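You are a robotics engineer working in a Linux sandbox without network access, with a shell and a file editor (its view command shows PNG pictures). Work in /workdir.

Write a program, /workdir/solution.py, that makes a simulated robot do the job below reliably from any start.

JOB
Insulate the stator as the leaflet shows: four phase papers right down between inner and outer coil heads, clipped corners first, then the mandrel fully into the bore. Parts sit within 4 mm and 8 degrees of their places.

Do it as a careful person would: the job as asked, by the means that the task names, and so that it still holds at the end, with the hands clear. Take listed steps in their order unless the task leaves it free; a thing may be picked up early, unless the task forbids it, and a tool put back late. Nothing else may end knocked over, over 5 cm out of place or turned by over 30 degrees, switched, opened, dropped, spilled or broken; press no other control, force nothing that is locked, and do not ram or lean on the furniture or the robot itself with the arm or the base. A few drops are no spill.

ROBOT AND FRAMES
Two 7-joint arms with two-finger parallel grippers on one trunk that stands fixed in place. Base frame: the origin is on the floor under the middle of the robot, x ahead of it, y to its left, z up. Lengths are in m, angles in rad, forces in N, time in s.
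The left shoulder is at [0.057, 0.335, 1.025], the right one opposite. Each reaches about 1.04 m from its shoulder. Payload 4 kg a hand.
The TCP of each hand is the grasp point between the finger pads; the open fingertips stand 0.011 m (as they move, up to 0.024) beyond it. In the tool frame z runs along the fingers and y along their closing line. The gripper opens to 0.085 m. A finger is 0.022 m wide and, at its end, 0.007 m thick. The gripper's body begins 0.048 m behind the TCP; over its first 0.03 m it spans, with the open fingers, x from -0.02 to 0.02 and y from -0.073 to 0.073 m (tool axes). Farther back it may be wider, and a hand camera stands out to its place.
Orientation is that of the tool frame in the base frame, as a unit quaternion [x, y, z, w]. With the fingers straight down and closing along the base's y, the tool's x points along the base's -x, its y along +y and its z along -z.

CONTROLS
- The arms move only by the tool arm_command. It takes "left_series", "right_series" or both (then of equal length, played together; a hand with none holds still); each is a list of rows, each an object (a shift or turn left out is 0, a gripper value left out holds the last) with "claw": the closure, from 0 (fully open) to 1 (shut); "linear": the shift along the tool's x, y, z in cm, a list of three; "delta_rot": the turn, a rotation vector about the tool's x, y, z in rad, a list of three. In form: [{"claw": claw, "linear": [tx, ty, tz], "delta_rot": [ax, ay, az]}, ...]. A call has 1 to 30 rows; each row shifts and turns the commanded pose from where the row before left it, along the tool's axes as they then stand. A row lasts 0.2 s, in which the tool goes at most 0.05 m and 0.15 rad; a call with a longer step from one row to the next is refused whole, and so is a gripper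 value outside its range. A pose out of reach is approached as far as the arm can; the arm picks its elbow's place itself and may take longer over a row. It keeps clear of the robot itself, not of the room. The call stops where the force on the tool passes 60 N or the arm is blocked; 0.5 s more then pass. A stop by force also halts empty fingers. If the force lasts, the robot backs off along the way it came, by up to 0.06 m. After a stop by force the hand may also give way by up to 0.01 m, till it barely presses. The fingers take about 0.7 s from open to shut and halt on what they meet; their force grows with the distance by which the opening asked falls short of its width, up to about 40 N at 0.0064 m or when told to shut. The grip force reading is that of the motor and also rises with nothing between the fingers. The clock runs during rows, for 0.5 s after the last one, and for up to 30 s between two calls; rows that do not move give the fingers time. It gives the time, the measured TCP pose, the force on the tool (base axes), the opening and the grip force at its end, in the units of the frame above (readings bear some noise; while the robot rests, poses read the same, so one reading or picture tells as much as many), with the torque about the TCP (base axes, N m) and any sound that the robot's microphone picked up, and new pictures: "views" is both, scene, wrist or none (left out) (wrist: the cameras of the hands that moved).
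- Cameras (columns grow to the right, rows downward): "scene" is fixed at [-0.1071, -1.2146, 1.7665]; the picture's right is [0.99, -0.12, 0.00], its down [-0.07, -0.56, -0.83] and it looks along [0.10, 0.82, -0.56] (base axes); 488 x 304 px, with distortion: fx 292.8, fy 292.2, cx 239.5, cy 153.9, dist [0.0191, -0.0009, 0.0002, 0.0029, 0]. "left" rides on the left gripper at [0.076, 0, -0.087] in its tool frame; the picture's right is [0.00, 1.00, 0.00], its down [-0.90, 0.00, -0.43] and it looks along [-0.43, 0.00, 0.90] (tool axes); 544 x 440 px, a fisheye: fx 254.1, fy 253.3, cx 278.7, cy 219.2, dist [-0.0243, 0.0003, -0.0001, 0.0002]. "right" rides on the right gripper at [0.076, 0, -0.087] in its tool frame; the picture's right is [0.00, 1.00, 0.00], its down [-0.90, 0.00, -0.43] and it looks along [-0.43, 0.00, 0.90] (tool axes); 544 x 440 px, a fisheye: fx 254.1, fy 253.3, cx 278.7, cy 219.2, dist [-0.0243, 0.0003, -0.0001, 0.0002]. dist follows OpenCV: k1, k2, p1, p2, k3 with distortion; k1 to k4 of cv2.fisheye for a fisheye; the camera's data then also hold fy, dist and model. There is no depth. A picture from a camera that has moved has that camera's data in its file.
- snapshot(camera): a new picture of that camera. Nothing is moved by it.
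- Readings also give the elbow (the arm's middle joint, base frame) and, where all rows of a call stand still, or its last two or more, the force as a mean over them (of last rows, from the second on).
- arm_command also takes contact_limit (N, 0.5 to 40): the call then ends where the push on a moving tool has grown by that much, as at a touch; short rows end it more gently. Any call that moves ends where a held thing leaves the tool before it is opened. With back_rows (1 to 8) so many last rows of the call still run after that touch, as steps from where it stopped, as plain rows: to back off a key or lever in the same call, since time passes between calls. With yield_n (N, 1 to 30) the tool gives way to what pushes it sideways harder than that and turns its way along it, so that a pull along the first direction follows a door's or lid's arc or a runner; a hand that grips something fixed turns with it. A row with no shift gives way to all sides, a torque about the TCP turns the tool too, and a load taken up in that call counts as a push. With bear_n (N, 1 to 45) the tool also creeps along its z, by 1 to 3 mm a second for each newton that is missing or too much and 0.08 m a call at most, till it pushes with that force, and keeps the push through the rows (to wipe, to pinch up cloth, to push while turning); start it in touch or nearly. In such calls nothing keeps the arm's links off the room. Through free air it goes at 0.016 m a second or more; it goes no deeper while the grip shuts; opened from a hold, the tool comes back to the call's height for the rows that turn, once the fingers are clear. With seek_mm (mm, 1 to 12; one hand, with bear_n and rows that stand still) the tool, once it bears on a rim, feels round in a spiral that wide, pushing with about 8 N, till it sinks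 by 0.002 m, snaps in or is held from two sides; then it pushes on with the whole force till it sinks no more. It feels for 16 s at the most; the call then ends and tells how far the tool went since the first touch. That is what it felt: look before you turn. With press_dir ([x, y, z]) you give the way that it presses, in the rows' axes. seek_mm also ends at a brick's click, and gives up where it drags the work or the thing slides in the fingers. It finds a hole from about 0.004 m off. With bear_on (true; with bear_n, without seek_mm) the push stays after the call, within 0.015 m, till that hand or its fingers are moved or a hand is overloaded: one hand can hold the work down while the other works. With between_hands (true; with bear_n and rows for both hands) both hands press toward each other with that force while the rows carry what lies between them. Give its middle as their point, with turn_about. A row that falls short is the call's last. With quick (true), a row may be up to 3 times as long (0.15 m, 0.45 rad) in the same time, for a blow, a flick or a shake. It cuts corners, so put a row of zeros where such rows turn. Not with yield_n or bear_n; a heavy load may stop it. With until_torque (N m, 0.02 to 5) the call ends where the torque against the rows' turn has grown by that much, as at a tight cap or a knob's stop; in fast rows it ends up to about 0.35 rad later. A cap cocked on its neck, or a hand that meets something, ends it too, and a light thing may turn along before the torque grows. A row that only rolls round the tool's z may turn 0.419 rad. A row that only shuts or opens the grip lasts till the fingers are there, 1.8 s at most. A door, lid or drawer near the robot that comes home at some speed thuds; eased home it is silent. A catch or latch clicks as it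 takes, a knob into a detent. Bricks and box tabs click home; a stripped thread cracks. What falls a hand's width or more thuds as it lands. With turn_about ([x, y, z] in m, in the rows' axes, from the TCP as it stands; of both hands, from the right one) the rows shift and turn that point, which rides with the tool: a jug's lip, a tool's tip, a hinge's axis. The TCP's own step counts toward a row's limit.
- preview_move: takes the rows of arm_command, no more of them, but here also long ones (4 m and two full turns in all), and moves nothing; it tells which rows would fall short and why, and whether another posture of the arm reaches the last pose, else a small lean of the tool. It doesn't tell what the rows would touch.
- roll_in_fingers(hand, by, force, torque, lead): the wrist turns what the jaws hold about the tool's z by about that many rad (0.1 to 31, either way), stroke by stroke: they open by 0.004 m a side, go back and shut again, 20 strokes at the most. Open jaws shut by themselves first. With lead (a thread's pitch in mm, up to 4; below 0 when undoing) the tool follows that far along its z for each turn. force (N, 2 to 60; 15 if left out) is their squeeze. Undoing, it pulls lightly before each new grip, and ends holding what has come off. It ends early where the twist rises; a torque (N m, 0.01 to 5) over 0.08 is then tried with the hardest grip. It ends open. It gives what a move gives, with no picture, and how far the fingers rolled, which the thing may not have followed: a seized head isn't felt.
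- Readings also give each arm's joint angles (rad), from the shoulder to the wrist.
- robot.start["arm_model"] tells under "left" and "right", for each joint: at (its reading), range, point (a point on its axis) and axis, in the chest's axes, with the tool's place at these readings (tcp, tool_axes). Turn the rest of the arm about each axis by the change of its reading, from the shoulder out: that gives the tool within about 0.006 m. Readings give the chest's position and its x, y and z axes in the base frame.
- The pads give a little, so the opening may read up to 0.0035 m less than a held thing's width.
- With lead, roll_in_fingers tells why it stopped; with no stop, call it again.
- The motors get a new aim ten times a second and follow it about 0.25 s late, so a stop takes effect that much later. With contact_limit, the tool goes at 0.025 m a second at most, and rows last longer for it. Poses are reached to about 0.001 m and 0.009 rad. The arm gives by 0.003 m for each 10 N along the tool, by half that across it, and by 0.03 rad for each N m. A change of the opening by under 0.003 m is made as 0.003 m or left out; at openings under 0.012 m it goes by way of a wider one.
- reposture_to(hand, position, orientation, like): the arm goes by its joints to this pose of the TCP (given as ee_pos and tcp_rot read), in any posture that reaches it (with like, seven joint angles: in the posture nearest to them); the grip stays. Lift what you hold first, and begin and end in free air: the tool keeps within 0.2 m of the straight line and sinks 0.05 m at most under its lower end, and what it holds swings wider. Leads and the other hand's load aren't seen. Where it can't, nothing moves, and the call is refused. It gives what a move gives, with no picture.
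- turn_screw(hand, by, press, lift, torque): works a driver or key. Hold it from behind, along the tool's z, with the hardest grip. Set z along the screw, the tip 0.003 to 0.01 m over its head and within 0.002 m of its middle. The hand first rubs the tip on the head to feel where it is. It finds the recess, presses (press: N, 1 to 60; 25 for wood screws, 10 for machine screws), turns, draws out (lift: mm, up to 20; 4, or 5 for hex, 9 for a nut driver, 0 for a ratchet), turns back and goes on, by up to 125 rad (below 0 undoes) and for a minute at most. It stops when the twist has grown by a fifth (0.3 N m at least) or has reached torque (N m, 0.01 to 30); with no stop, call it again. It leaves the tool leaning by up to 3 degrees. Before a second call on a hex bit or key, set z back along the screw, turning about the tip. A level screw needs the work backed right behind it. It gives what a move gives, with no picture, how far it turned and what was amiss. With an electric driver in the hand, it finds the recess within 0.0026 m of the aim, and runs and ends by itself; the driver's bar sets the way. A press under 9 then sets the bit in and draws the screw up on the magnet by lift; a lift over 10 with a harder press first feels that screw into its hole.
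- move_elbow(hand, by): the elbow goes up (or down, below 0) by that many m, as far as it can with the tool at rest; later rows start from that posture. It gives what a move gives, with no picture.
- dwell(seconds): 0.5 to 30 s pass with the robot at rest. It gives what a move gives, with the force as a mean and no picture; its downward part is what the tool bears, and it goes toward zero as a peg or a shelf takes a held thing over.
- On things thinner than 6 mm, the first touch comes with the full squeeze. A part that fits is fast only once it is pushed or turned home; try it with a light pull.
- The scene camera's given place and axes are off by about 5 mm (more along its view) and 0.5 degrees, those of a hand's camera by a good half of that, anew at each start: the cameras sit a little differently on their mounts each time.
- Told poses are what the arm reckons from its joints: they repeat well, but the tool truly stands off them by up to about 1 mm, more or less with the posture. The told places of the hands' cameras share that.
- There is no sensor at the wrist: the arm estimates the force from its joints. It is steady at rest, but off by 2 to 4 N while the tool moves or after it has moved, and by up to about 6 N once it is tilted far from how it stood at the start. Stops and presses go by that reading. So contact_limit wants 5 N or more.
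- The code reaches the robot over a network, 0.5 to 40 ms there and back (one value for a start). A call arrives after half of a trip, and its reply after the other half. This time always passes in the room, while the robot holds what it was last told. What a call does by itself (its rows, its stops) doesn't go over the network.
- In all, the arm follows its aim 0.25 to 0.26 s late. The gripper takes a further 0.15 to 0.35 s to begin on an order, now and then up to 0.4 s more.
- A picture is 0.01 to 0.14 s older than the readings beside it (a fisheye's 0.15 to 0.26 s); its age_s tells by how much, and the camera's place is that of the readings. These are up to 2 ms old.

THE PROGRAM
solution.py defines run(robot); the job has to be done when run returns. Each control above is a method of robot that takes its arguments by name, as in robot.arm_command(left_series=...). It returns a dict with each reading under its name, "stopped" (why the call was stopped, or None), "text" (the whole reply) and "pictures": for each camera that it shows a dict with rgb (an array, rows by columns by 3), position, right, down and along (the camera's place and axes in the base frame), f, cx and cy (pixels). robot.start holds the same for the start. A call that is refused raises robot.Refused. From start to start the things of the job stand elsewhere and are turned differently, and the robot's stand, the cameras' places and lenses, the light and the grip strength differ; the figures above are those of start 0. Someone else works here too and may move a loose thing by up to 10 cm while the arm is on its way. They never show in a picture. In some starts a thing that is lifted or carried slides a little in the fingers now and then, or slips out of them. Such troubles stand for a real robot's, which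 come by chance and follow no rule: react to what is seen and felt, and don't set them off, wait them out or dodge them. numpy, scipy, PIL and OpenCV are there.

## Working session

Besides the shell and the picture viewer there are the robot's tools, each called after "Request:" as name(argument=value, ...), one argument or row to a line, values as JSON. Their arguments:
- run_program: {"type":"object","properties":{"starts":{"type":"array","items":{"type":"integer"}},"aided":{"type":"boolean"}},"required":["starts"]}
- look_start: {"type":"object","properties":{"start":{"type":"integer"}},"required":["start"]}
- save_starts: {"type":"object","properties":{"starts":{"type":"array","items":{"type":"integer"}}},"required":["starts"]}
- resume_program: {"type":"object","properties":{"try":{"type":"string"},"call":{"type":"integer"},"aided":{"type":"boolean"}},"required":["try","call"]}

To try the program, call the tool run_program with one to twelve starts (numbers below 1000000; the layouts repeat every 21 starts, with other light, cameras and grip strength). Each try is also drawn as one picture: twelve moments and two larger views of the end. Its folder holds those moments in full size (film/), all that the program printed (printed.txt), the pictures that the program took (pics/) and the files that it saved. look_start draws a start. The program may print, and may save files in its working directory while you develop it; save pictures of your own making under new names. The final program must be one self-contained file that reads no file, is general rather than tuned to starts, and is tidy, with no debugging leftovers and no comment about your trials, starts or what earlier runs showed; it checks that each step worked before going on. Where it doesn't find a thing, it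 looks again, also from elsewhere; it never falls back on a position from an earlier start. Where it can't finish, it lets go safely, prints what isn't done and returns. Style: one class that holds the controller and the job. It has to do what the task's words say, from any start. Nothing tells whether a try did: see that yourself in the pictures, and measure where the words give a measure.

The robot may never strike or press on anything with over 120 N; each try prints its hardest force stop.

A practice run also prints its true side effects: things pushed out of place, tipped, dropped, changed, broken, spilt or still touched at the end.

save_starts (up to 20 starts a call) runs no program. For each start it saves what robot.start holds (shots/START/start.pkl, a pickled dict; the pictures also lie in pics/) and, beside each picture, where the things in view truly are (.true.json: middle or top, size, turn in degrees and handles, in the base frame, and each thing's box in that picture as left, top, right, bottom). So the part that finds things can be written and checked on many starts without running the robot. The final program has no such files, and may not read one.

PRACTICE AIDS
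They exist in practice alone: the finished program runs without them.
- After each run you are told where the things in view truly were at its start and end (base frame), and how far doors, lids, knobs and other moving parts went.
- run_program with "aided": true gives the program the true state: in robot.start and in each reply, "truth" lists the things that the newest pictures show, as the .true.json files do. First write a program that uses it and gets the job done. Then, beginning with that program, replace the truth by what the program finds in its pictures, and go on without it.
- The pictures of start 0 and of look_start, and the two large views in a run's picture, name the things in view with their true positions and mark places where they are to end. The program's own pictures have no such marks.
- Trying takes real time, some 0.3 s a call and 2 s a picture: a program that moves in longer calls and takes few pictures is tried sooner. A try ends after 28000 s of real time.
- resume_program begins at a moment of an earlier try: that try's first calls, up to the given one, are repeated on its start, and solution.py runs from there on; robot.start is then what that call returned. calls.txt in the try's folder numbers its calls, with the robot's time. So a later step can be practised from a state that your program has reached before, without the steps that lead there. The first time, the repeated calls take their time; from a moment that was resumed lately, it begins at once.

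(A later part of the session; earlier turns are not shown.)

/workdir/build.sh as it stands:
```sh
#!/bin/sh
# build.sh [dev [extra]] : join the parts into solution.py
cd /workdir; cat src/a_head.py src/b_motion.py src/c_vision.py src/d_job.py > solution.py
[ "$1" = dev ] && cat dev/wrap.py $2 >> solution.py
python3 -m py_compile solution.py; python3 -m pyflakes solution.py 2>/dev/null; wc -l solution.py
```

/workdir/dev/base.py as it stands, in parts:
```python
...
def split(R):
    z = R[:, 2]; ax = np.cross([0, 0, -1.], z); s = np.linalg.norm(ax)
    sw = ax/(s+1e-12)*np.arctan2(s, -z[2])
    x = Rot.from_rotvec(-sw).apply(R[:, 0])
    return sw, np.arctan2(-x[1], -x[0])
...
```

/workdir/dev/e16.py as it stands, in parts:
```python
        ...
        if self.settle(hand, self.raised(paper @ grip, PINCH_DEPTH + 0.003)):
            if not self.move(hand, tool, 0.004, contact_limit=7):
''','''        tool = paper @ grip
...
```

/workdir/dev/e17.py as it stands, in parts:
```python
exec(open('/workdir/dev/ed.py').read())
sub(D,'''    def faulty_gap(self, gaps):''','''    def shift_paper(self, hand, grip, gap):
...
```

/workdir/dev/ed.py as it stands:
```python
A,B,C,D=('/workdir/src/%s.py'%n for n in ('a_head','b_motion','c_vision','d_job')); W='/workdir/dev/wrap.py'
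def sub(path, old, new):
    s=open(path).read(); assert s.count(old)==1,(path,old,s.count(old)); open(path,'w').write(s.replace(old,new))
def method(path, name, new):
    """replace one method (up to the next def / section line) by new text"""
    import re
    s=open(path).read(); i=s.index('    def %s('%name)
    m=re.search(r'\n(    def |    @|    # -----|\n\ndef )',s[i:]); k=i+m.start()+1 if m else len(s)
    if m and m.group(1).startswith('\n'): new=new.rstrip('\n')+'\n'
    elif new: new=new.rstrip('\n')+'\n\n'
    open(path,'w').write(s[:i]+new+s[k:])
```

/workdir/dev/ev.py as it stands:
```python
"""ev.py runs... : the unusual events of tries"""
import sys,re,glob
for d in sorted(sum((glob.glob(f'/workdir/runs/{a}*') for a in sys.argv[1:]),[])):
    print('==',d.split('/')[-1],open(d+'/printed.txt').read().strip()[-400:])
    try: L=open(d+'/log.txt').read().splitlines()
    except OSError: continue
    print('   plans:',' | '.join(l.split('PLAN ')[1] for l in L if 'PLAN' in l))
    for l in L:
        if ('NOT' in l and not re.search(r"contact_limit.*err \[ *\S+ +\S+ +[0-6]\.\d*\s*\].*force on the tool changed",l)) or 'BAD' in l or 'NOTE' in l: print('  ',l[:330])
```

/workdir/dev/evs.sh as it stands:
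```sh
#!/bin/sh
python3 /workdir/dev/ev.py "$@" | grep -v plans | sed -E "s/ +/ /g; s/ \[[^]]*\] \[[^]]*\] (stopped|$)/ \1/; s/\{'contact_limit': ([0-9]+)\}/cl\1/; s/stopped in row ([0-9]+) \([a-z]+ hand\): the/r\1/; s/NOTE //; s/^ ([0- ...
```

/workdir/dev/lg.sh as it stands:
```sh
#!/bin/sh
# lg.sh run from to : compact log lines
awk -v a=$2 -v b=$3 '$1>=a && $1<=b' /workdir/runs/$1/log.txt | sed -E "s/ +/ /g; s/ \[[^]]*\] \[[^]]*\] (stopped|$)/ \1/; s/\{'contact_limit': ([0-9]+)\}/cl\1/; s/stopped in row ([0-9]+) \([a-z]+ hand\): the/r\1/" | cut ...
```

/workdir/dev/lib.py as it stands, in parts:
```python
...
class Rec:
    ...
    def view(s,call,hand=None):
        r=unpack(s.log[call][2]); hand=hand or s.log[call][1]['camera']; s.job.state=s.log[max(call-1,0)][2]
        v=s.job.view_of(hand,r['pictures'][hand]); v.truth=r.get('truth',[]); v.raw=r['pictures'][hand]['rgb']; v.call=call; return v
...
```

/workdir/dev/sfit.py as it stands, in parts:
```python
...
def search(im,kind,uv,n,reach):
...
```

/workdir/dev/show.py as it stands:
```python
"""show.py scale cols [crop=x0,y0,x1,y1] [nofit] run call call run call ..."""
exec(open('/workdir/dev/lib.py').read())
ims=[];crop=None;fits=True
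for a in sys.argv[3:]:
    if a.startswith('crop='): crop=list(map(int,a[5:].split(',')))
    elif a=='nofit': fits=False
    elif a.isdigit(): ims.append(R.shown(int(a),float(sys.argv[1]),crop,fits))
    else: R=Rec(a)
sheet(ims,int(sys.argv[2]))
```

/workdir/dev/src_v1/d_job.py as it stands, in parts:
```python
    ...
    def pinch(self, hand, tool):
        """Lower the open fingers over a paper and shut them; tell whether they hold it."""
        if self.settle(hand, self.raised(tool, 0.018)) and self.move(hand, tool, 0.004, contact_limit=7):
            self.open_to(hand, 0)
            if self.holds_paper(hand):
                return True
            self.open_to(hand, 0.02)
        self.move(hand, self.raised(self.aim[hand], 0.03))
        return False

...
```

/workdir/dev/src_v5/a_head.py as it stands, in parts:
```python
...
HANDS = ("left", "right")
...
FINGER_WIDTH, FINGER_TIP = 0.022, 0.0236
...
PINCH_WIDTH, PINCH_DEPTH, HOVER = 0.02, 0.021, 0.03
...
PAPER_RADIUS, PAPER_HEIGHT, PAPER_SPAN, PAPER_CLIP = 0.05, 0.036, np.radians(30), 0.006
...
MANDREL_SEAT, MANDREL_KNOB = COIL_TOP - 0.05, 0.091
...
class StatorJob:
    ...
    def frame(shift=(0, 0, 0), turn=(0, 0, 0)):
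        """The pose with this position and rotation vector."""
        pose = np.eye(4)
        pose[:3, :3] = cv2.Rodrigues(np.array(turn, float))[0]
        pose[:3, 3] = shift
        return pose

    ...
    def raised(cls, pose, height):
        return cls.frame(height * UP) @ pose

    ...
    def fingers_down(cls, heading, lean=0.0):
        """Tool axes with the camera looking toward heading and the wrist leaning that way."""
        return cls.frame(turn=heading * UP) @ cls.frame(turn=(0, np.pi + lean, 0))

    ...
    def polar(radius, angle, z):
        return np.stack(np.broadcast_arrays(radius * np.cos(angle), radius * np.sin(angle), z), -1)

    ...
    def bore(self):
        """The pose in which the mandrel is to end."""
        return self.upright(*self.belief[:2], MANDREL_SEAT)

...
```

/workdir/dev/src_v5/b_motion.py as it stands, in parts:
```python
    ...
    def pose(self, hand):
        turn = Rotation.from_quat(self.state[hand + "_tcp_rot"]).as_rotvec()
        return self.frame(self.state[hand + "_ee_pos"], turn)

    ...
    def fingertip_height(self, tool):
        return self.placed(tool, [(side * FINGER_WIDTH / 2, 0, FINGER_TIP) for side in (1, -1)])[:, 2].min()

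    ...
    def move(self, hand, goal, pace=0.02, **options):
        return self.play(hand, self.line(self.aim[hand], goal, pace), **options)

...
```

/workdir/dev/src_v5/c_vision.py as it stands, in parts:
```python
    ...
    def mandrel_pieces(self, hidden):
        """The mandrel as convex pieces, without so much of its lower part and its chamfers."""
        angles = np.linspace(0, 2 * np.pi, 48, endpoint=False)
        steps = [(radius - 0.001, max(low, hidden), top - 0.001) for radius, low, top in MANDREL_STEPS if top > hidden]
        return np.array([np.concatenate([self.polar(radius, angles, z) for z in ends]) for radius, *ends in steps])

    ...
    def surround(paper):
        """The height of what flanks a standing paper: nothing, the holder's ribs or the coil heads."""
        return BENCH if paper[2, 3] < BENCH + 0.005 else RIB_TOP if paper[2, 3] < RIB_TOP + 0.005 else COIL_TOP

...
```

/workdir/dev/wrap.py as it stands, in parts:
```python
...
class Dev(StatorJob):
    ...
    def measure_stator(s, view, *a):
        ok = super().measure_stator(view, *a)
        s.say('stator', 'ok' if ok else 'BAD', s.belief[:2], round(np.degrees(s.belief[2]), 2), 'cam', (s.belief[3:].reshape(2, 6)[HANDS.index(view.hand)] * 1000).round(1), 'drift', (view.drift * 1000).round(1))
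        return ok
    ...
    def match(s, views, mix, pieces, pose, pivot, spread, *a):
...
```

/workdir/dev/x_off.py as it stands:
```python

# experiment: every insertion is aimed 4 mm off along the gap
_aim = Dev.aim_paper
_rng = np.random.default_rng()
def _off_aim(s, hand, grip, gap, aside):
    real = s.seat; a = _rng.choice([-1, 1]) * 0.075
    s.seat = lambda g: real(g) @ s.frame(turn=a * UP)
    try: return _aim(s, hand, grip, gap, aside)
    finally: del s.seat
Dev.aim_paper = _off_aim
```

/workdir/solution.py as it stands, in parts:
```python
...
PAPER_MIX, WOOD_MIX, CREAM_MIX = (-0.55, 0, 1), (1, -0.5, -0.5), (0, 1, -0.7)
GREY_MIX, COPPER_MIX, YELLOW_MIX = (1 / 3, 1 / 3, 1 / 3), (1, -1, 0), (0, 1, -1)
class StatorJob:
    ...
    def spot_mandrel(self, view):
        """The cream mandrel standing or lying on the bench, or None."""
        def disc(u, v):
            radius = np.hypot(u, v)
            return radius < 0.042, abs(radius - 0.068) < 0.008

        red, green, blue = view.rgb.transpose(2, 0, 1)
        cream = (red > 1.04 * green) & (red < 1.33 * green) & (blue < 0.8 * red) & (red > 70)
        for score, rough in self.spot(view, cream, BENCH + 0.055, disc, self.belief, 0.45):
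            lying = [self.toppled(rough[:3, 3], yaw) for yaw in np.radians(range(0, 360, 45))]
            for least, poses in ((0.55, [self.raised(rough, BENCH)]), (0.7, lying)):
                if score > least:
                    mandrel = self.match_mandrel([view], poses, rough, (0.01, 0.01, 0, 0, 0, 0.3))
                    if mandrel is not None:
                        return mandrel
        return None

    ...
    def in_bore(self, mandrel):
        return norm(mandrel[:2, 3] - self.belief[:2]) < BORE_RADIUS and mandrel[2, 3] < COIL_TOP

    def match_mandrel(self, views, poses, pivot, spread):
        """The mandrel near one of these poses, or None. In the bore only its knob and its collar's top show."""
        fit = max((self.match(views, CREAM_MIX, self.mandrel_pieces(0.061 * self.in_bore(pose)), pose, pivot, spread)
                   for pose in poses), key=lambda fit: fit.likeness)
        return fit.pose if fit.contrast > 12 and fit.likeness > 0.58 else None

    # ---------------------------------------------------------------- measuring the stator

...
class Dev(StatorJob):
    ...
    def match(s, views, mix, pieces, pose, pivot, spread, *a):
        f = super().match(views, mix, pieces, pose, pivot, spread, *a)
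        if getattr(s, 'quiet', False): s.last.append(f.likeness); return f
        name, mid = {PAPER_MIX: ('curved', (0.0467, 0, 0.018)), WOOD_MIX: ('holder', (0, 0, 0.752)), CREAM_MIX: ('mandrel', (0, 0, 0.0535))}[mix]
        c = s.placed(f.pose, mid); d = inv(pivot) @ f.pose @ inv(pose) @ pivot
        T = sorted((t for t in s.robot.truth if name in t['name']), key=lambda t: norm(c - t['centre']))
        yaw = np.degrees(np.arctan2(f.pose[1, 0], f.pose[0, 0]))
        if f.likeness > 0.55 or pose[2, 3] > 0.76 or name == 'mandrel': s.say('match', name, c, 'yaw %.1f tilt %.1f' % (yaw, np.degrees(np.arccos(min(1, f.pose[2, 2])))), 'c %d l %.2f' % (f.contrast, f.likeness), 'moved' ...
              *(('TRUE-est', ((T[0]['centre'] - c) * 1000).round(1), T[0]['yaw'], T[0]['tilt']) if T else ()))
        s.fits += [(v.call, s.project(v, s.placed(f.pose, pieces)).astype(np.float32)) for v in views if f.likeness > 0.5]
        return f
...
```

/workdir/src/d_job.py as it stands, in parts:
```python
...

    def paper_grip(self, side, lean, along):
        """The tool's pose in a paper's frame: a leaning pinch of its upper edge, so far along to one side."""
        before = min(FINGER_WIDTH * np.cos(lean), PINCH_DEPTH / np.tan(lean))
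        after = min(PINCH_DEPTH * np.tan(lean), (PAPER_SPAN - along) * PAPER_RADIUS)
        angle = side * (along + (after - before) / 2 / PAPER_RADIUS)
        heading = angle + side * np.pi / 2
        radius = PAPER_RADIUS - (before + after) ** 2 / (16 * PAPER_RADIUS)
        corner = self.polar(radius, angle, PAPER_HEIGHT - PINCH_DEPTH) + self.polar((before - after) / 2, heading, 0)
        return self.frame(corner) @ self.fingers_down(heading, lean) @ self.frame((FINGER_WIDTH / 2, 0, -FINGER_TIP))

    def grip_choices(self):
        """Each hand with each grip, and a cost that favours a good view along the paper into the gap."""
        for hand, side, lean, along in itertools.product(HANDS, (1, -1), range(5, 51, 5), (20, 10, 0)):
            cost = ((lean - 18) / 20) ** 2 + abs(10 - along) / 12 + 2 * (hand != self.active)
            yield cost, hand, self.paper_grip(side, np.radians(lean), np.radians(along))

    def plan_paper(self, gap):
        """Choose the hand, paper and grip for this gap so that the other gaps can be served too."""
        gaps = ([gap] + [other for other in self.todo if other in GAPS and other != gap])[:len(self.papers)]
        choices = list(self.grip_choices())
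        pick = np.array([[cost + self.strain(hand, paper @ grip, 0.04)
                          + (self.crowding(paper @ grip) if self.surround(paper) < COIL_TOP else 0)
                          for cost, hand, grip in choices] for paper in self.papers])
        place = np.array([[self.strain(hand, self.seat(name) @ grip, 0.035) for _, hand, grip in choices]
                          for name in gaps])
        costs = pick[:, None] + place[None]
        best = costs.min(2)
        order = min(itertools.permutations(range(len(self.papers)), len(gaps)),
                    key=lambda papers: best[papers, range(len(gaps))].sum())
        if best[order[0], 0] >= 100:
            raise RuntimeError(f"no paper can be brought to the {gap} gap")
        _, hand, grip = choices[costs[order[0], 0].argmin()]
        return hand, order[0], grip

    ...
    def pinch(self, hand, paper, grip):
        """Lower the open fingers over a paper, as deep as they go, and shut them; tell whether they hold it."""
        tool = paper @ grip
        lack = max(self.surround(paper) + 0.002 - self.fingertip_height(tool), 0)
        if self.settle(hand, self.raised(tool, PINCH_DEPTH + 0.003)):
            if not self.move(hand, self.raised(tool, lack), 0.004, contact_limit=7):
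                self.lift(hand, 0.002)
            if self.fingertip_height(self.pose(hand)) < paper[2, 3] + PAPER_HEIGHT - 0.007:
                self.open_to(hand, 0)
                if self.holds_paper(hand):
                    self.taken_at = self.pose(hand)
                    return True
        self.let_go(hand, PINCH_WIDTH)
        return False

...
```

```bash
cd /workdir && cat > dev/e18.py <<'EOF'
exec(open('/workdir/dev/ed.py').read())
method(D,'paper_grip','''    def paper_grip(self, side, lean, along, depth):
        """The tool's pose in a paper's frame: a leaning pinch of its upper edge, so far along to one side."""
        before = min(FINGER_WIDTH * np.cos(lean), depth / np.tan(lean))
        after = min(depth * np.tan(lean), (PAPER_SPAN - along) * PAPER_RADIUS)
        angle = side * (along + (after - before) / 2 / PAPER_RADIUS)
        heading = angle + side * np.pi / 2
        radius = PAPER_RADIUS - (before + after) ** 2 / (16 * PAPER_RADIUS)
        corner = self.polar(radius, angle, PAPER_HEIGHT - depth) + self.polar((before - after) / 2, heading, 0)
        return self.frame(corner) @ self.fingers_down(heading, lean) @ self.frame((FINGER_WIDTH / 2, 0, -FINGER_TIP))
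''')
method(D,'grip_choices','''    def grip_choices(self, paper):
        """Each hand with each grip, and a cost that favours a good view along the paper into the gap."""
        depth = min(PINCH_DEPTH, paper[2, 3] + PAPER_HEIGHT - self.surround(paper) - 0.002)
        for hand, side, lean, along in itertools.product(HANDS, (1, -1), range(5, 51, 5), (20, 10, 0)):
            cost = ((lean - 18) / 20) ** 2 + abs(10 - along) / 12 + 2 * (hand != self.active)
            yield cost, hand, self.paper_grip(side, np.radians(lean), np.radians(along), depth)
''')
sub(D,'list(self.grip_choices())','list(self.grip_choices(self.papers[0]))')
sub(D,'''        """Lower the open fingers over a paper, as deep as they go, and shut them; tell whether they hold it."""
        tool = paper @ grip
        lack = max(self.surround(paper) + 0.002 - self.fingertip_height(tool), 0)
''','''        """Lower the open fingers over a paper and shut them; tell whether they hold it."""
        tool = paper @ grip
''')
sub(D,'self.move(hand, self.raised(tool, lack), 0.004, contact_limit=7)','self.move(hand, tool, 0.004, contact_limit=7)')
EOF
python3 dev/e18.py && grep -n "surround\|paper_grip\|grip_choices" src/*.py dev/wrap.py && ./build.sh dev dev/x_off.py
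```

```text
src/c_vision.py:236:    def surround(paper):
src/c_vision.py:243:        fit = self.match([view], PAPER_MIX, self.paper_pieces(self.surround(pose) - pose[2, 3]), pose, pose @ middle,
src/d_job.py:124:    def paper_grip(self, side, lean, along, depth):
src/d_job.py:134:    def grip_choices(self, paper):
src/d_job.py:136:        depth = min(PINCH_DEPTH, paper[2, 3] + PAPER_HEIGHT - self.surround(paper) - 0.002)
src/d_job.py:139:            yield cost, hand, self.paper_grip(side, np.radians(lean), np.radians(along), depth)
src/d_job.py:144:        choices = list(self.grip_choices(self.papers[0]))
src/d_job.py:146:                          + (self.crowding(paper @ grip) if self.surround(paper) < COIL_TOP else 0)
1505 solution.py
```

Request:
run_program(
  starts=[73,74,75,89],
  aided=true,
)

```text
start 73: the program ran to its end; ended at 475 s after 339 calls; force stops 0; side effects: none; picture: runs/041_start73/film.png
truly, at the start (base frame, m): curved phase paper middle [0.529, 0.184, 0.77], turned -19.0 degrees; curved phase paper middle [0.567, 0.171, 0.77], turned -19.0 degrees; curved phase paper middle [0.604, 0.158, 0.77], turned -19.0 degrees; curved phase paper middle [0.642, 0.145, 0.77], turned -19.0 degrees; short stepped mandrel middle [0.768, -0.296, 0.793], turned 38.0 degrees; phase paper holder middle [0.584, 0.165, 0.752], turned -19.0 degrees
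truly, at the end (base frame, m): curved phase paper middle [0.623, -0.07, 0.864], turned 180.0 degrees; curved phase paper middle [0.671, -0.024, 0.864], turned 89.0 degrees; curved phase paper middle [0.67, -0.116, 0.864], turned -90.0 degrees; curved phase paper middle [0.716, -0.07, 0.864], turned 0.0 degrees; short stepped mandrel middle [0.669, -0.069, 0.869], turned 57.0 degrees; brown spares mailer right front ear middle [0.516, 0.57, 0.741], turned to -0.0 degrees (shut 90.0, open 0.0); ball bearing middle [0.56, -0.54, 0.744], turned -90.0 degrees; brown spares mailer right inner wall middle [0.6, 0.498, 0.741], turned to 0.0 degrees (shut 90.0, open 0.0); cream terminal board middle [0.61, 0.38, 0.751], turned -10.0 degrees; brown spares mailer right wall top middle [0.6, 0.53, 0.741], turned to 0.0 degrees (shut 90.0, open 0.0); ball bearing middle [0.56, -0.61, 0.744], turned -90.0 degrees; brown spares mailer right outer wall middle [0.6, 0.562, 0.741], turned to -0.0 degrees (shut 90.0, open 0.0)
truly, parts that move: brown spares mailer right front ear turns from 90 (shut) to 0 (open) degrees: -0 at the start, -0 to -0 on the way, -0 at the end; brown spares mailer right inner wall turns from 90 (shut) to 0 (open) degrees: 0 at the start, 0 to 0 on the way, 0 at the end; brown spares mailer right wall top turns from 90 (shut) to 0 (open) degrees: 0 at the start, 0 to 0 on the way, 0 at the end; brown spares mailer right outer wall turns from 90 (shut) to 0 (open) degrees: -0 at the start, -0 to -0 on the way, -0 at the end; brown spares mailer right back ear turns from 90 (shut) to 0 (open) degrees: 0 at the start, 0 to 0 on the way, 0 at the end; brown spares mailer right lid wing turns from 90 (shut) to 0 (open) degrees: 0 at the start, 0 to 0 on the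 way, 0 at the end
ERR [0.3, 0.7, 0.7, 1.2] 1.5 todo [] time 474.5 calls 340

start 74: the program ran to its end; ended at 447 s after 311 calls; force stops 0; side effects: none; picture: runs/041_start74/film.png
truly, at the start (base frame, m): curved phase paper middle [0.576, 0.229, 0.77], turned 11.0 degrees; curved phase paper middle [0.615, 0.236, 0.77], turned 11.0 degrees; curved phase paper middle [0.654, 0.244, 0.77], turned 11.0 degrees; curved phase paper middle [0.694, 0.251, 0.77], turned 11.0 degrees; short stepped mandrel middle [0.612, -0.114, 0.793], turned -101.0 degrees; cream terminal board middle [0.66, 0.53, 0.751], turned -10.0 degrees; phase paper holder middle [0.633, 0.24, 0.752], turned 11.0 degrees; brown spares mailer right inner wall middle [0.65, 0.648, 0.741], turned to 0.0 degrees (shut 90.0, open 0.0); brown spares mailer right wall top middle [0.65, 0.68, 0.741], turned to 0.0 degrees (shut 90.0, open 0.0); brown spares mailer right front ear middle [0.566, 0.72, 0.741], turned to -0.0 degrees (shut 90.0, open 0.0); brown spares mailer right outer wall middle [0.65, 0.712, 0.741], turned to -0.0 degrees (shut 90.0, open 0.0)
truly, at the end (base frame, m): curved phase paper middle [0.72, 0.033, 0.864], turned -91.0 degrees; curved phase paper middle [0.674, 0.08, 0.864], turned -180.0 degrees; curved phase paper middle [0.719, 0.126, 0.864], turned 91.0 degrees; curved phase paper middle [0.767, 0.081, 0.864], turned 1.0 degrees; short stepped mandrel middle [0.719, 0.08, 0.869], turned -84.0 degrees; preload washer middle [0.61, -0.54, 0.759], turned -90.0 degrees; ball bearing middle [0.61, -0.46, 0.744], turned -90.0 degrees; ball bearing middle [0.61, -0.39, 0.744], turned -90.0 degrees; washer rest middle [0.61, -0.54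, 0.749], turned -90.0 degrees
truly, parts that move: brown spares mailer right inner wall turns from 90 (shut) to 0 (open) degrees: 0 at the start, 0 to 0 on the way, 0 at the end; brown spares mailer right wall top turns from 90 (shut) to 0 (open) degrees: 0 at the start, 0 to 0 on the way, 0 at the end; brown spares mailer right front ear turns from 90 (shut) to 0 (open) degrees: -0 at the start, -0 to -0 on the way, -0 at the end; brown spares mailer right outer wall turns from 90 (shut) to 0 (open) degrees: -0 at the start, -0 to -0 on the way, -0 at the end
Stopped: the mandrel was not found. Not put in: the mandrel.
ERR [0.7, 0.3, 1.0, 1.2] 1.1 todo ['mandrel'] time 447.1 calls 312

start 75: the program ran to its end; ended at 482 s after 332 calls; force stops 0; side effects: none; picture: runs/041_start75/film.png
truly, at the start (base frame, m): curved phase paper middle [0.621, 0.19, 0.77], turned 29.0 degrees; curved phase paper middle [0.656, 0.209, 0.77], turned 29.0 degrees; curved phase paper middle [0.691, 0.228, 0.77], turned 29.0 degrees; curved phase paper middle [0.726, 0.248, 0.77], turned 29.0 degrees; short stepped mandrel middle [0.709, -0.25, 0.793], turned 26.0 degrees; phase paper holder middle [0.672, 0.218, 0.752], turned 29.0 degrees
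truly, at the end (base frame, m): curved phase paper middle [0.668, 0.026, 0.864], turned 91.0 degrees; curved phase paper middle [0.67, -0.066, 0.864], turned -90.0 degrees; curved phase paper middle [0.623, -0.02, 0.864], turned 179.0 degrees; curved phase paper middle [0.716, -0.021, 0.864], turned -1.0 degrees; short stepped mandrel middle [0.67, -0.019, 0.869], turned 49.0 degrees; ball bearing middle [0.56, -0.49, 0.744], turned -90.0 degrees; ball bearing middle [0.56, -0.56, 0.744], turned -90.0 degrees; cream terminal board middle [0.61, 0.43, 0.751], turned -10.0 degrees; brown spares mailer right front ear middle [0.516, 0.62, 0.741], turned to -0.0 degrees (shut 90.0, open 0.0); preload washer middle [0.56, -0.64, 0.759], turned -90.0 degrees; brown spares mailer right inner wall middle [0.6, 0.548, 0.741], turned to 0.0 degrees (shut 90.0, open 0.0)
truly, parts that move: brown spares mailer right front ear turns from 90 (shut) to 0 (open) degrees: -0 at the start, -0 to -0 on the way, -0 at the end; brown spares mailer right inner wall turns from 90 (shut) to 0 (open) degrees: 0 at the start, 0 to 0 on the way, 0 at the end; brown spares mailer right wall top turns from 90 (shut) to 0 (open) degrees: 0 at the start, 0 to 0 on the way, 0 at the end; brown spares mailer right back ear turns from 90 (shut) to 0 (open) degrees: 0 at the start, 0 to 0 on the way, 0 at the end; brown spares mailer right outer wall turns from 90 (shut) to 0 (open) degrees: -0 at the start, -0 to -0 on the way, -0 at the end; brown spares mailer right lid wing turns from 90 (shut) to 0 (open) degrees: 0 at the start, 0 to 0 on the way, 0 at the end
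ERR [0.3, 0.7, 1.2, 2.2] 1.1 todo [] time 481.9 calls 333

start 89: the program ran to its end; ended at 375 s after 262 calls; force stops 0; side effects: none; picture: runs/041_start89/film.png
truly, at the start (base frame, m): curved phase paper middle [0.514, 0.231, 0.77], turned -15.0 degrees; curved phase paper middle [0.553, 0.221, 0.77], turned -15.0 degrees; curved phase paper middle [0.591, 0.211, 0.77], turned -15.0 degrees; curved phase paper middle [0.63, 0.2, 0.77], turned -15.0 degrees; short stepped mandrel middle [0.552, -0.197, 0.793], turned -60.0 degrees; phase paper holder middle [0.57, 0.216, 0.752], turned -15.0 degrees; cream terminal board middle [0.61, 0.48, 0.751], turned -10.0 degrees
truly, at the end (base frame, m): curved phase paper middle [0.624, 0.029, 0.864], turned -178.0 degrees; curved phase paper middle [0.669, -0.016, 0.864], turned -91.0 degrees; curved phase paper middle [0.668, 0.076, 0.864], turned 93.0 degrees; curved phase paper middle [0.717, 0.029, 0.864], turned -3.0 degrees; short stepped mandrel middle [0.669, 0.03, 0.869], turned -45.0 degrees; ball bearing middle [0.56, -0.44, 0.744], turned -90.0 degrees; ball bearing middle [0.56, -0.51, 0.744], turned -90.0 degrees; preload washer middle [0.56, -0.59, 0.759], turned -90.0 degrees; cream terminal board middle [0.61, 0.48, 0.751], turned -10.0 degrees; washer rest middle [0.56, -0.59, 0.749], turned -90.0 degrees
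truly, parts that move: brown spares mailer right inner wall turns from 90 (shut) to 0 (open) degrees: 0 at the start, 0 to 0 on the way, 0 at the end; brown spares mailer right wall top turns from 90 (shut) to 0 (open) degrees: 0 at the start, 0 to 0 on the way, 0 at the end; brown spares mailer right front ear turns from 90 (shut) to 0 (open) degrees: -0 at the start, -0 to -0 on the way, -0 at the end; brown spares mailer right outer wall turns from 90 (shut) to 0 (open) degrees: -0 at the start, -0 to -0 on the way, -0 at the end
ERR [1.3, 1.2, 1.0, 2.2] 1.1 todo [] time 375.2 calls 263
```

```bash
cd /workdir && python3 dev/t29.py 041 | grep gap; dev/evs.sh 041 | grep -E "==|shift|inspect" | cut -c1-100; dev/lg.sh 041_start74 255 330 190 | grep -v "curved"
```

```text
('gap', 20, 7) 10 turn at pinch, after move, pad before, pad after, width [ 0.1 -1.2  1.   0.9  2.4] [1.2 5.  0.4 1.2 0.1]
('gap', 30, 13) 1 turn at pinch, after move, pad before, pad after, width [-1.   4.   4.   5.   2.5] [0. 0. 0. 0. 0.]
('gap', 35, 25) 1 turn at pinch, after move, pad before, pad after, width [ 0.   5.  15.2 15.2  2.5] [0. 0. 0. 0. 0.]
('gap', 40, 18) 1 turn at pinch, after move, pad before, pad after, width [-2.   2.   6.9  8.9  2.8] [0. 0. 0. 0. 0.]
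== 041_start73 ERR [0.3, 0.7, 0.7, 1.2] 1.5 todo [] time 474.5 calls 340
66 inspect failed near 1
79 shift near [-0.6 -3.9 0. ]
137 inspect failed right 1
152 shift right [-3.4 1.2 0. ]
210 inspect failed far 1
222 shift far [-1.8 4.8 0. ]
277 inspect failed left 1
288 shift left [-5. -0.6 0. ]
== 041_start74 Stopped: the mandrel was not found. Not put in: the mandrel.
65 inspect failed near 1
76 shift near [-0.8 -4.8 0. ]
134 inspect failed right 1
147 shift right [ 4.6 -0.8 0. ]
234 inspect failed left 1
249 shift left [3.8 0.4 0. ]
294 inspect failed bore
== 041_start75 ERR [0.3, 0.7, 1.2, 2.2] 1.1 todo [] time 481.9 calls 333
82 inspect failed near 1
95 shift near [-0.1 3.3 0. ]
150 inspect failed right 1
163 shift right [ 4.4 -0.3 0. ]
221 inspect failed far 1
232 shift far [-1.1 3.5 0. ]
279 inspect failed left 1
293 shift left [-3.8 -0.6 0. ]
== 041_start89 ERR [1.3, 1.2, 1.0, 2.2] 1.1 todo [] time 375.2 calls 263
67 inspect failed near 1
80 shift near [-0.7 -4.2 0. ]
136 inspect failed right 1
148 shift right [-2.8 0.9 0. ]
257 367.6 stator ok [0.7207 0.0799] 0.0 cam [-1.6 -0.9 9.2 -7.5 11.3 3.8] drift [-0. 0.1 -0.1]
258 372.4 play left 19 ok [0.666 0.233 0.946] err [-0.4 1.2 -0.2] 0.008 [1.5, 0.2, 1.4] 0.0129 
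261 374.1 stator ok [0.7208 0.0799] 0.01 cam [-1.7 -0.9 9.2 -7.6 11.3 3.8] drift [-0. -0.3 0. ]
261 374.1 INSPECT ['near', 'right', 'far', 'left'] 0
262 377.1 play left 11 ok [ 0.527 -0.067 0.954] err [ 1. -0.5 -0.2] 0.004 [1.7, -0.1, 1.3] 0.0129 
265 378.9 spot disc [(0.95, [0.613, -0.118]), (0.51, [0.928, -0.073]), (0.35, [0.586, 0.203])]
265 378.9 match mandrel [ 0.6123 -0.113 0.7935] yaw -6.4 tilt 0.0 c 50 l 0.91 moved [-0.5 5.1 0. ] [ 0. 0. -6.4] TRUE-est [-0.3 -1. -0.5] -101.0 0
265 378.9 PLAN mandrel left lean 20
270 386.2 match mandrel [ 0.6131 -0.1133 0.7935] yaw -6.4 tilt 0.0 c 47 l 0.90 moved [ 0.8 -0.2 0. ] [0. 0. 0.] TRUE-est [-1.1 -0.7 -0.5] -101.0 0
272 389.7 play left 9 cl10 ok [ 0.613 -0.113 0.831] err [ 0.3 -0.5 -0.4] 0.007 [0.7, 0.5, 1.6] 0.085 
273 391.7 shut 0.0417 22.5 [-0.9, -1.1, 1.0] 
275 397.3 play left 16 ok [0.721 0.08 0.995] err [-0.6 0.1 0.5] 0.006 [0.7, 0.1, -3.4] 0.0417 
278 399.8 match mandrel [0.7222 0.0796 0.9464] yaw -0.0 tilt 0.5 c 25 l 0.70 moved [ 1.1 -0.4 -1.1] [-0. 0.7 0. ] TRUE-est [-2.2 0.4 -1.4] -85.0 0
280 406.1 play left 20 cl14 NOT [0.72 0.08 0.9 ] err [0. 0.2 7.1] 0.006 [0.8, 0.2, 5.6] 0.0417 
282 409.7 match mandrel [0.7208 0.0799 0.8695] yaw 0.0 tilt 0.0 c 0 l 0.00 moved [0. 0. 0.] [0. 0. 0.] TRUE-est [-1.8 0.1 -0.5] -84.0 0
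283 412.6 play left 11 ok [0.577 0.004 0.946] err [-0.5 -0.3 -2.8] 0.006 [0.5, 0.0, 0.8] 0.0601 
286 414.3 stator ok [0.7208 0.0799] 0.01 cam [-1.6 -0.9 9.3 -7.6 11.3 3.8] drift [ 0. 0.3 -0.2]
286 414.3 match mandrel [0.721 0.081 0.8687] yaw 0.0 tilt 0.0 c 25 l 0.54 moved [ 0.3 1.1 -0.8] [0. 0. 0.] TRUE-est [-2. -1. 0.3] -84.0 0
287 418.9 play left 19 ok [0.666 0.233 0.946] err [ 0.8 0.5 -0.5] 0.003 [1.3, -0.3, 1.9] 0.0601 
290 420.7 stator ok [0.7208 0.0799] 0.01 cam [-1.7 -1. 9.3 -7.7 11.4 3.7] drift [ 0.2 -0.2 -0. ]
290 420.7 match mandrel [0.7204 0.0803 0.8693] yaw 0.0 tilt 0.0 c 21 l 0.46 moved [-0.4 0.4 -0.2] [0. 0. 0.] TRUE-est [-1.4 -0.3 -0.3] -84.0 0
291 423.7 play left 11 ok [0.584 0.133 0.963] err [-0.5 -0. -0.6] 0.003 [1.1, 0.5, 0.9] 0.0601 
294 425.4 stator ok [0.7208 0.0799] 0.01 cam [-1.7 -1. 9.3 -7.8 11.4 3.7] drift [ 0.3 0. -0.1]
294 425.4 match mandrel [0.7208 0.0802 0.869 ] yaw 0.0 tilt 0.0 c 23 l 0.48 moved [ 0. 0.4 -0.5] [0. 0. 0.] TRUE-est [-1.8 -0.2 0. ] -84.0 0
294 425.4 NOTE inspect failed bore
298 429.4 spot disc [(0.6, [0.862, 0.212]), (0.57, [0.796, 0.125]), (0.38, [0.919, -0.073])]
298 429.4 match mandrel [0.8614 0.2109 0.7935] yaw 2.1 tilt 0.0 c 13 l 0.34 moved [-0.3 -0.9 0. ] [0. 0. 2.1] TRUE-est [-142.4 -130.9 75.5] -84.0 0
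298 429.4 match mandrel [0.7828 0.1081 0.7935] yaw 0.2 tilt 0.0 c 9 l 0.32 moved [-12.9 -16.8 0. ] [0. 0. 0.2] TRUE-est [-63.8 -28.1 75.5] -84.0 0
302 432.6 spot disc [(0.67, [0.952, -0.073]), (0.65, [0.871, 0.233]), (0.55, [0.757, 0.155])]
302 432.6 match mandrel [ 0.9388 -0.0926 0.7935] yaw -3.9 tilt 0.0 c 16 l 0.52 moved [-12.9 -19.5 0. ] [ 0. 0. -3.9] TRUE-est [-219.8 172.6 75.5] -84.0 0
302 432.6 match mandrel [0.8738 0.2311 0.7935] yaw -0.3 tilt 0.0 c 3 l 0.14 moved [ 3. -1.7 0. ] [ 0. 0. -0.3] TRUE-est [-154.8 -151.1 75.5] -84.0 0
302 432.6 match mandrel [0.7499 0.1521 0.7935] yaw 2.5 tilt 0.0 c 7 l 0.18 moved [-6.9 -2.7 0. ] [0. 0. 2.5] TRUE-est [-30.9 -72.1 75.5] -84.0 0
303 435.9 play left 9 ok [0.446 0.186 0.97 ] err [-0.7 -0.7 -0.2] 0.004 [0.9, -0.5, 1.3] 0.0601 
306 437.6 spot disc [(0.3, [0.64, 0.5])]
307 440.8 play left 9 ok [0.687 0.293 0.954] err [-0.9 -0.3 1.8] 0.005 [0.2, 0.7, 0.9] 0.0601 
310 443.2 spot disc [(0.68, [0.709, -0.124]), (0.59, [0.739, -0.007]), (0.45, [0.97, 0.02])]
310 443.2 match mandrel [ 0.7119 -0.1095 0.7935] yaw 3.3 tilt 0.0 c 12 l 0.39 moved [ 3.1 14.7 0. ] [0. 0. 3.3] TRUE-est [ 7.1 189.5 75.5] -84.0 0
310 443.2 match mandrel [ 0.7344 -0.0127 0.7935] yaw 0.9 tilt 0.0 c 6 l 0.20 moved [-4.4 -5.5 0. ] [0. 0. 0.9] TRUE-est [-15.4 92.7 75.5] -84.0 0
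311 447.1 play left 12 ok [0.391 0.455 1.125] err [ 0.8 0.6 -1. ] 0.003 [0.5, -0.6, 1.6] 0.0601 
```

```bash
cd /workdir && python3 dev/show.py 1.2 2 nofit 041_start74 282 286 290 294 && echo ok
```

```text
Traceback (most recent call last):
  File "/workdir/dev/show.py", line 7, in <module>
    elif a.isdigit(): ims.append(R.shown(int(a),float(sys.argv[1]),crop,fits))
                                 ~~~~~~~^^^^^^^^^^^^^^^^^^^^^^^^^^^^^^^^^^^^^
  File "<string>", line 16, in shown
  File "<string>", line 13, in view
KeyError: 'camera'
```

```bash
cd /workdir && python3 dev/show.py 1.2 2 nofit 041_start74 286 290 294 278 && echo ok
```

```text
ok
```

View /workdir/pics/a.png

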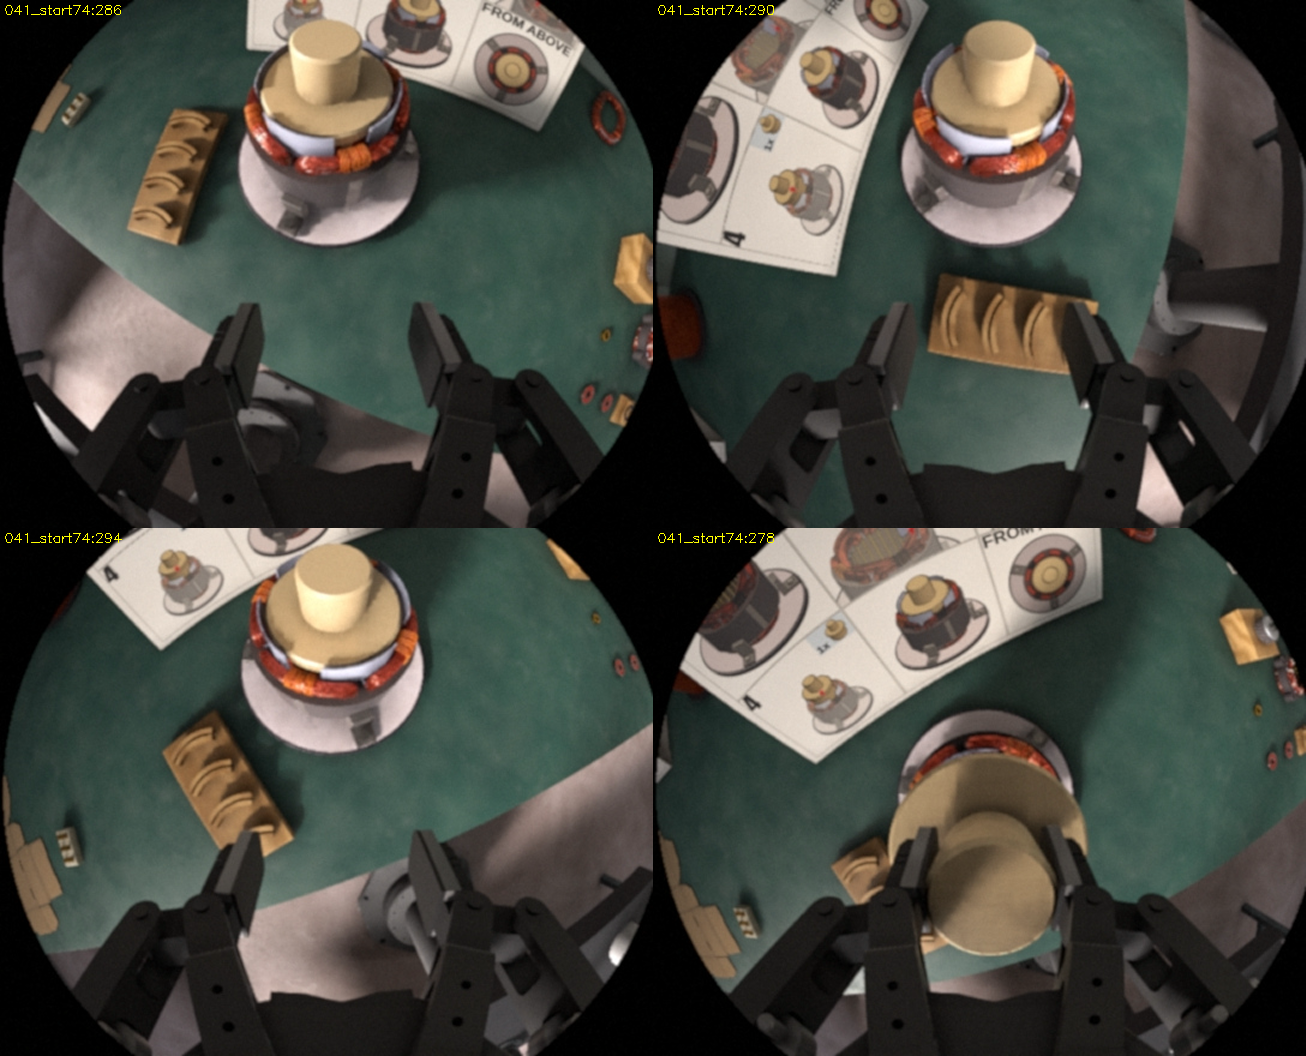

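```bash
cd /workdir && cat > dev/t30.py <<'EOF'
exec(open('/workdir/dev/lib.py').read())
from multiprocessing import Pool
MIX=[(0,1,-0.7),(0,1,-1),(0.5,0.5,-1),(0.3,0.7,-0.8),(0,1,-0.5),(-0.3,1.2,-0.6),(0.3,0.7,-1)]
def one(n):
    try: R=Rec(n)
    except Exception: return []
    s=R.job; out=[]
    k=[i for i,l in enumerate(R.log) if l[1].get('contact_limit')==14]
    if len(k)!=1: return []
    L=[l.split() for l in open(R.dir+'/log.txt')]
    st=sorted({int(l[0]) for l in L if len(l)>3 and l[2]=='stator' and l[3]=='ok'})
    for tag,shots in ((1,[i for i in R.shots if i>k[-1] and i in st][:3]),(0,[i for i in R.shots if i<k[-1] and i in st][-2:])):
      for c in shots:
        v=R.view(c); s.active=v.hand; s.firmness=np.diag(np.r_[[0.0003]*3, np.tile([0.0003] * 3 + [0.001] * 3, 2)] ** -2.0)
        if not s.measure_stator(v): continue
        o=[]
        for m in MIX:
          for h in (0.061,0.057):
            f=s.match([v],m,s.mandrel_pieces(h),s.bore,s.bore,(0.0005,0.0005,0.01,0,0,0)); o.append((f.contrast,f.likeness,1000*(f.pose[2,3]-MANDREL_SEAT)))
        out.append((n,c,tag,np.array(o)))
    return out
with Pool(2) as P: O=sum(P.map(one,[d.split('/')[-1] for p in ('028','029','03','04') for d in sorted(glob.glob(f'/workdir/runs/{p}*'))]),[])
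pickle.dump(O,open('/workdir/dev/bore.pkl','wb'))
Y=np.array([o[3] for o in O if o[2]]); N=np.array([o[3] for o in O if not o[2]]); print(len(Y),len(N))
for i,(m,h) in enumerate(itertools.product(MIX,(0.061,0.057))):
    print(m,h,'in: l',np.percentile(Y[:,i,1],[0,5,50]).round(2),'c',np.percentile(Y[:,i,0],[0,50]).round(),'z',np.percentile(Y[:,i,2],[0,50,100]).round(1),'| empty: l',np.percentile(N[:,i,1],[50,95,100]).round(2),'c',N[:,i,0].max().round())
EOF
time python3 dev/t30.py
```

```text
33 47
(0, 1, -0.7) 0.061 in: l [0.55 0.58 0.79] c [25. 37.] z [-2.7 -1.6  2.2] | empty: l [0.17 0.43 0.54] c 24.0
(0, 1, -0.7) 0.057 in: l [0.36 0.44 0.71] c [16. 33.] z [-2.7 -1.6  1.7] | empty: l [0.2  0.43 0.54] c 24.0
(0, 1, -1) 0.061 in: l [0.65 0.68 0.81] c [17. 22.] z [-2.1 -0.8  0.7] | empty: l [0.34 0.45 0.46] c 16.0
(0, 1, -1) 0.057 in: l [0.57 0.67 0.77] c [17. 22.] z [-2.4 -1.1  0.7] | empty: l [0.34 0.41 0.47] c 14.0
(0.5, 0.5, -1) 0.061 in: l [0.12 0.4  0.72] c [ 5. 28.] z [-2.8 -1.   9.7] | empty: l [0.38 0.63 0.68] c 51.0
(0.5, 0.5, -1) 0.057 in: l [0.17 0.38 0.7 ] c [ 8. 27.] z [-3.  -1.   9.6] | empty: l [0.34 0.63 0.68] c 51.0
(0.3, 0.7, -0.8) 0.061 in: l [0.61 0.62 0.79] c [26. 35.] z [-2.8 -1.3  0.9] | empty: l [0.27 0.56 0.66] c 44.0
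(0.3, 0.7, -0.8) 0.057 in: l [0.45 0.57 0.74] c [22. 32.] z [-2.8 -1.5  0.7] | empty: l [0.3  0.56 0.66] c 44.0
(0, 1, -0.5) 0.061 in: l [0.37 0.46 0.75] c [25. 47.] z [-2.7 -1.6  2.3] | empty: l [0.18 0.47 0.57] c 34.0
(0, 1, -0.5) 0.057 in: l [0.16 0.31 0.62] c [11. 39.] z [-2.8 -1.5  1.7] | empty: l [0.2  0.47 0.57] c 34.0
(-0.3, 1.2, -0.6) 0.061 in: l [0.41 0.46 0.76] c [18. 31.] z [-2.6 -1.5  2.6] | empty: l [0.11 0.36 0.45] c 14.0
(-0.3, 1.2, -0.6) 0.057 in: l [0.24 0.35 0.65] c [10. 27.] z [-2.6 -1.5  2.2] | empty: l [0.11 0.37 0.44] c 14.0
(0.3, 0.7, -1) 0.061 in: l [0.3  0.51 0.76] c [10. 26.] z [-2.5 -0.9 -0. ] | empty: l [0.37 0.58 0.62] c 27.0
(0.3, 0.7, -1) 0.057 in: l [0.24 0.48 0.74] c [ 9. 25.] z [-2.7 -1.   0. ] | empty: l [0.34 0.58 0.62] c 27.0
real	0m37.607s
user	1m13.213s
sys	0m0.462s
```

```bash
cd /workdir && cat > dev/t31.py <<'EOF'
import glob,re,numpy as np
T=[];F=[];H=[]
for p in glob.glob('/workdir/runs/0[2-9]*/log.txt'):
    prev=''
    for l in open(p):
        m=re.search(r'match mandrel \[([^]]*)\].* c (-?\d+) l (-?[\d.]+).*TRUE-est \[([^]]*)\]',l)
        if 'spot disc' in l: prev=l.split()[0]
        if m:
            c=np.array(m[1].split(),float); e=np.array(m[4].split(),float); kind='spot' if prev==l.split()[0] else 'near'
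            if abs(c[2]-0.7935)<0.001: (T if np.linalg.norm(e)<12 else F).append((float(m[3]),int(m[2]),kind,p.split('/')[-2],l.split()[0],c[:2].round(2).tolist()))
            elif c[2]>0.9: H.append(float(m[3]))
print(len(T),len(F)); print(*sorted(T)[:12],sep='\n'); print(); print(*sorted(F)[-8:],sep='\n'); print(np.percentile(H,[0,5,50]))
EOF
python3 dev/t31.py
```

```text
224 216
(0.07, 3, 'spot', '035_start4', '86', [0.72, -0.16])
(0.1, 4, 'spot', '035_start17', '95', [0.63, -0.07])
(0.11, 3, 'near', '035_start4', '95', [0.73, -0.16])
(0.26, 11, 'spot', '035_start19', '55', [0.59, -0.16])
(0.28, 8, 'spot', '038_start19', '202', [0.79, -0.2])
(0.38, 11, 'spot', '038_start19', '198', [0.79, -0.2])
(0.43, 19, 'spot', '035_start17', '99', [0.63, -0.08])
(0.52, 15, 'near', '038_start19', '186', [0.8, -0.2])
(0.53, 18, 'near', '038_start19', '177', [0.8, -0.2])
(0.53, 19, 'spot', '026_start2', '4', [0.71, -0.23])
(0.53, 19, 'spot', '029_start2', '4', [0.71, -0.23])
(0.53, 19, 'spot', '030_start2', '6', [0.71, -0.23])

(0.75, 23, 'spot', '029_start3', '4', [0.54, -0.24])
(0.81, 25, 'spot', '030_start5', '5', [0.55, -0.22])
(0.81, 25, 'spot', '031_start5', '5', [0.55, -0.22])
(0.88, 26, 'spot', '039_start66', '4', [0.54, -0.26])
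(0.88, 33, 'spot', '041_start73', '4', [0.78, -0.31])
(0.88, 51, 'spot', '041_start74', '3', [0.61, -0.14])
(0.89, 32, 'spot', '028_start100', '4', [0.72, -0.37])
(0.89, 38, 'spot', '034_start62', '4', [0.63, -0.28])
[0.7    0.8285 0.875 ]
```

```bash
cd /workdir && cat > dev/e19.py <<'EOF'
exec(open('/workdir/dev/ed.py').read())
method(C,'match_mandrel','''    def match_mandrel(self, views, poses, pivot, spread):
        """The mandrel near one of these poses, or None. In the bore only its knob and its collar's top show."""
        mix, hidden = (YELLOW_MIX, 0.061) if self.in_bore(poses[0]) else (CREAM_MIX, 0)
        fit = max((self.match(views, mix, self.mandrel_pieces(hidden), pose, pivot, spread) for pose in poses),
                  key=lambda fit: fit.likeness)
        return fit.pose if fit.contrast > 10 and fit.likeness > 0.58 else None
''')
sub(W,"CREAM_MIX: ('mandrel', (0, 0, 0.0535))}","CREAM_MIX: ('mandrel', (0, 0, 0.0535)), YELLOW_MIX: ('mandrel', (0, 0, 0.0535))}")
EOF
python3 dev/e19.py && cat build.sh && ./build.sh && grep -n "measuring the stator" -B6 solution.py | head -20 && awk 'length>120' solution.py | wc -l && python3 -c "import ast;ast.parse(open('solution.py').read())"
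```

```text
#!/bin/sh
# build.sh [dev [extra]] : join the parts into solution.py
cd /workdir; cat src/a_head.py src/b_motion.py src/c_vision.py src/d_job.py > solution.py
[ "$1" = dev ] && cat dev/wrap.py $2 >> solution.py
python3 -m py_compile solution.py; python3 -m pyflakes solution.py 2>/dev/null; wc -l solution.py
1378 solution.py
668-        """The mandrel near one of these poses, or None. In the bore only its knob and its collar's top show."""
669-        mix, hidden = (YELLOW_MIX, 0.061) if self.in_bore(poses[0]) else (CREAM_MIX, 0)
670-        fit = max((self.match(views, mix, self.mandrel_pieces(hidden), pose, pivot, spread) for pose in poses),
671-                  key=lambda fit: fit.likeness)
672-        return fit.pose if fit.contrast > 10 and fit.likeness > 0.58 else None
673-
674:    # ---------------------------------------------------------------- measuring the stator
0
```

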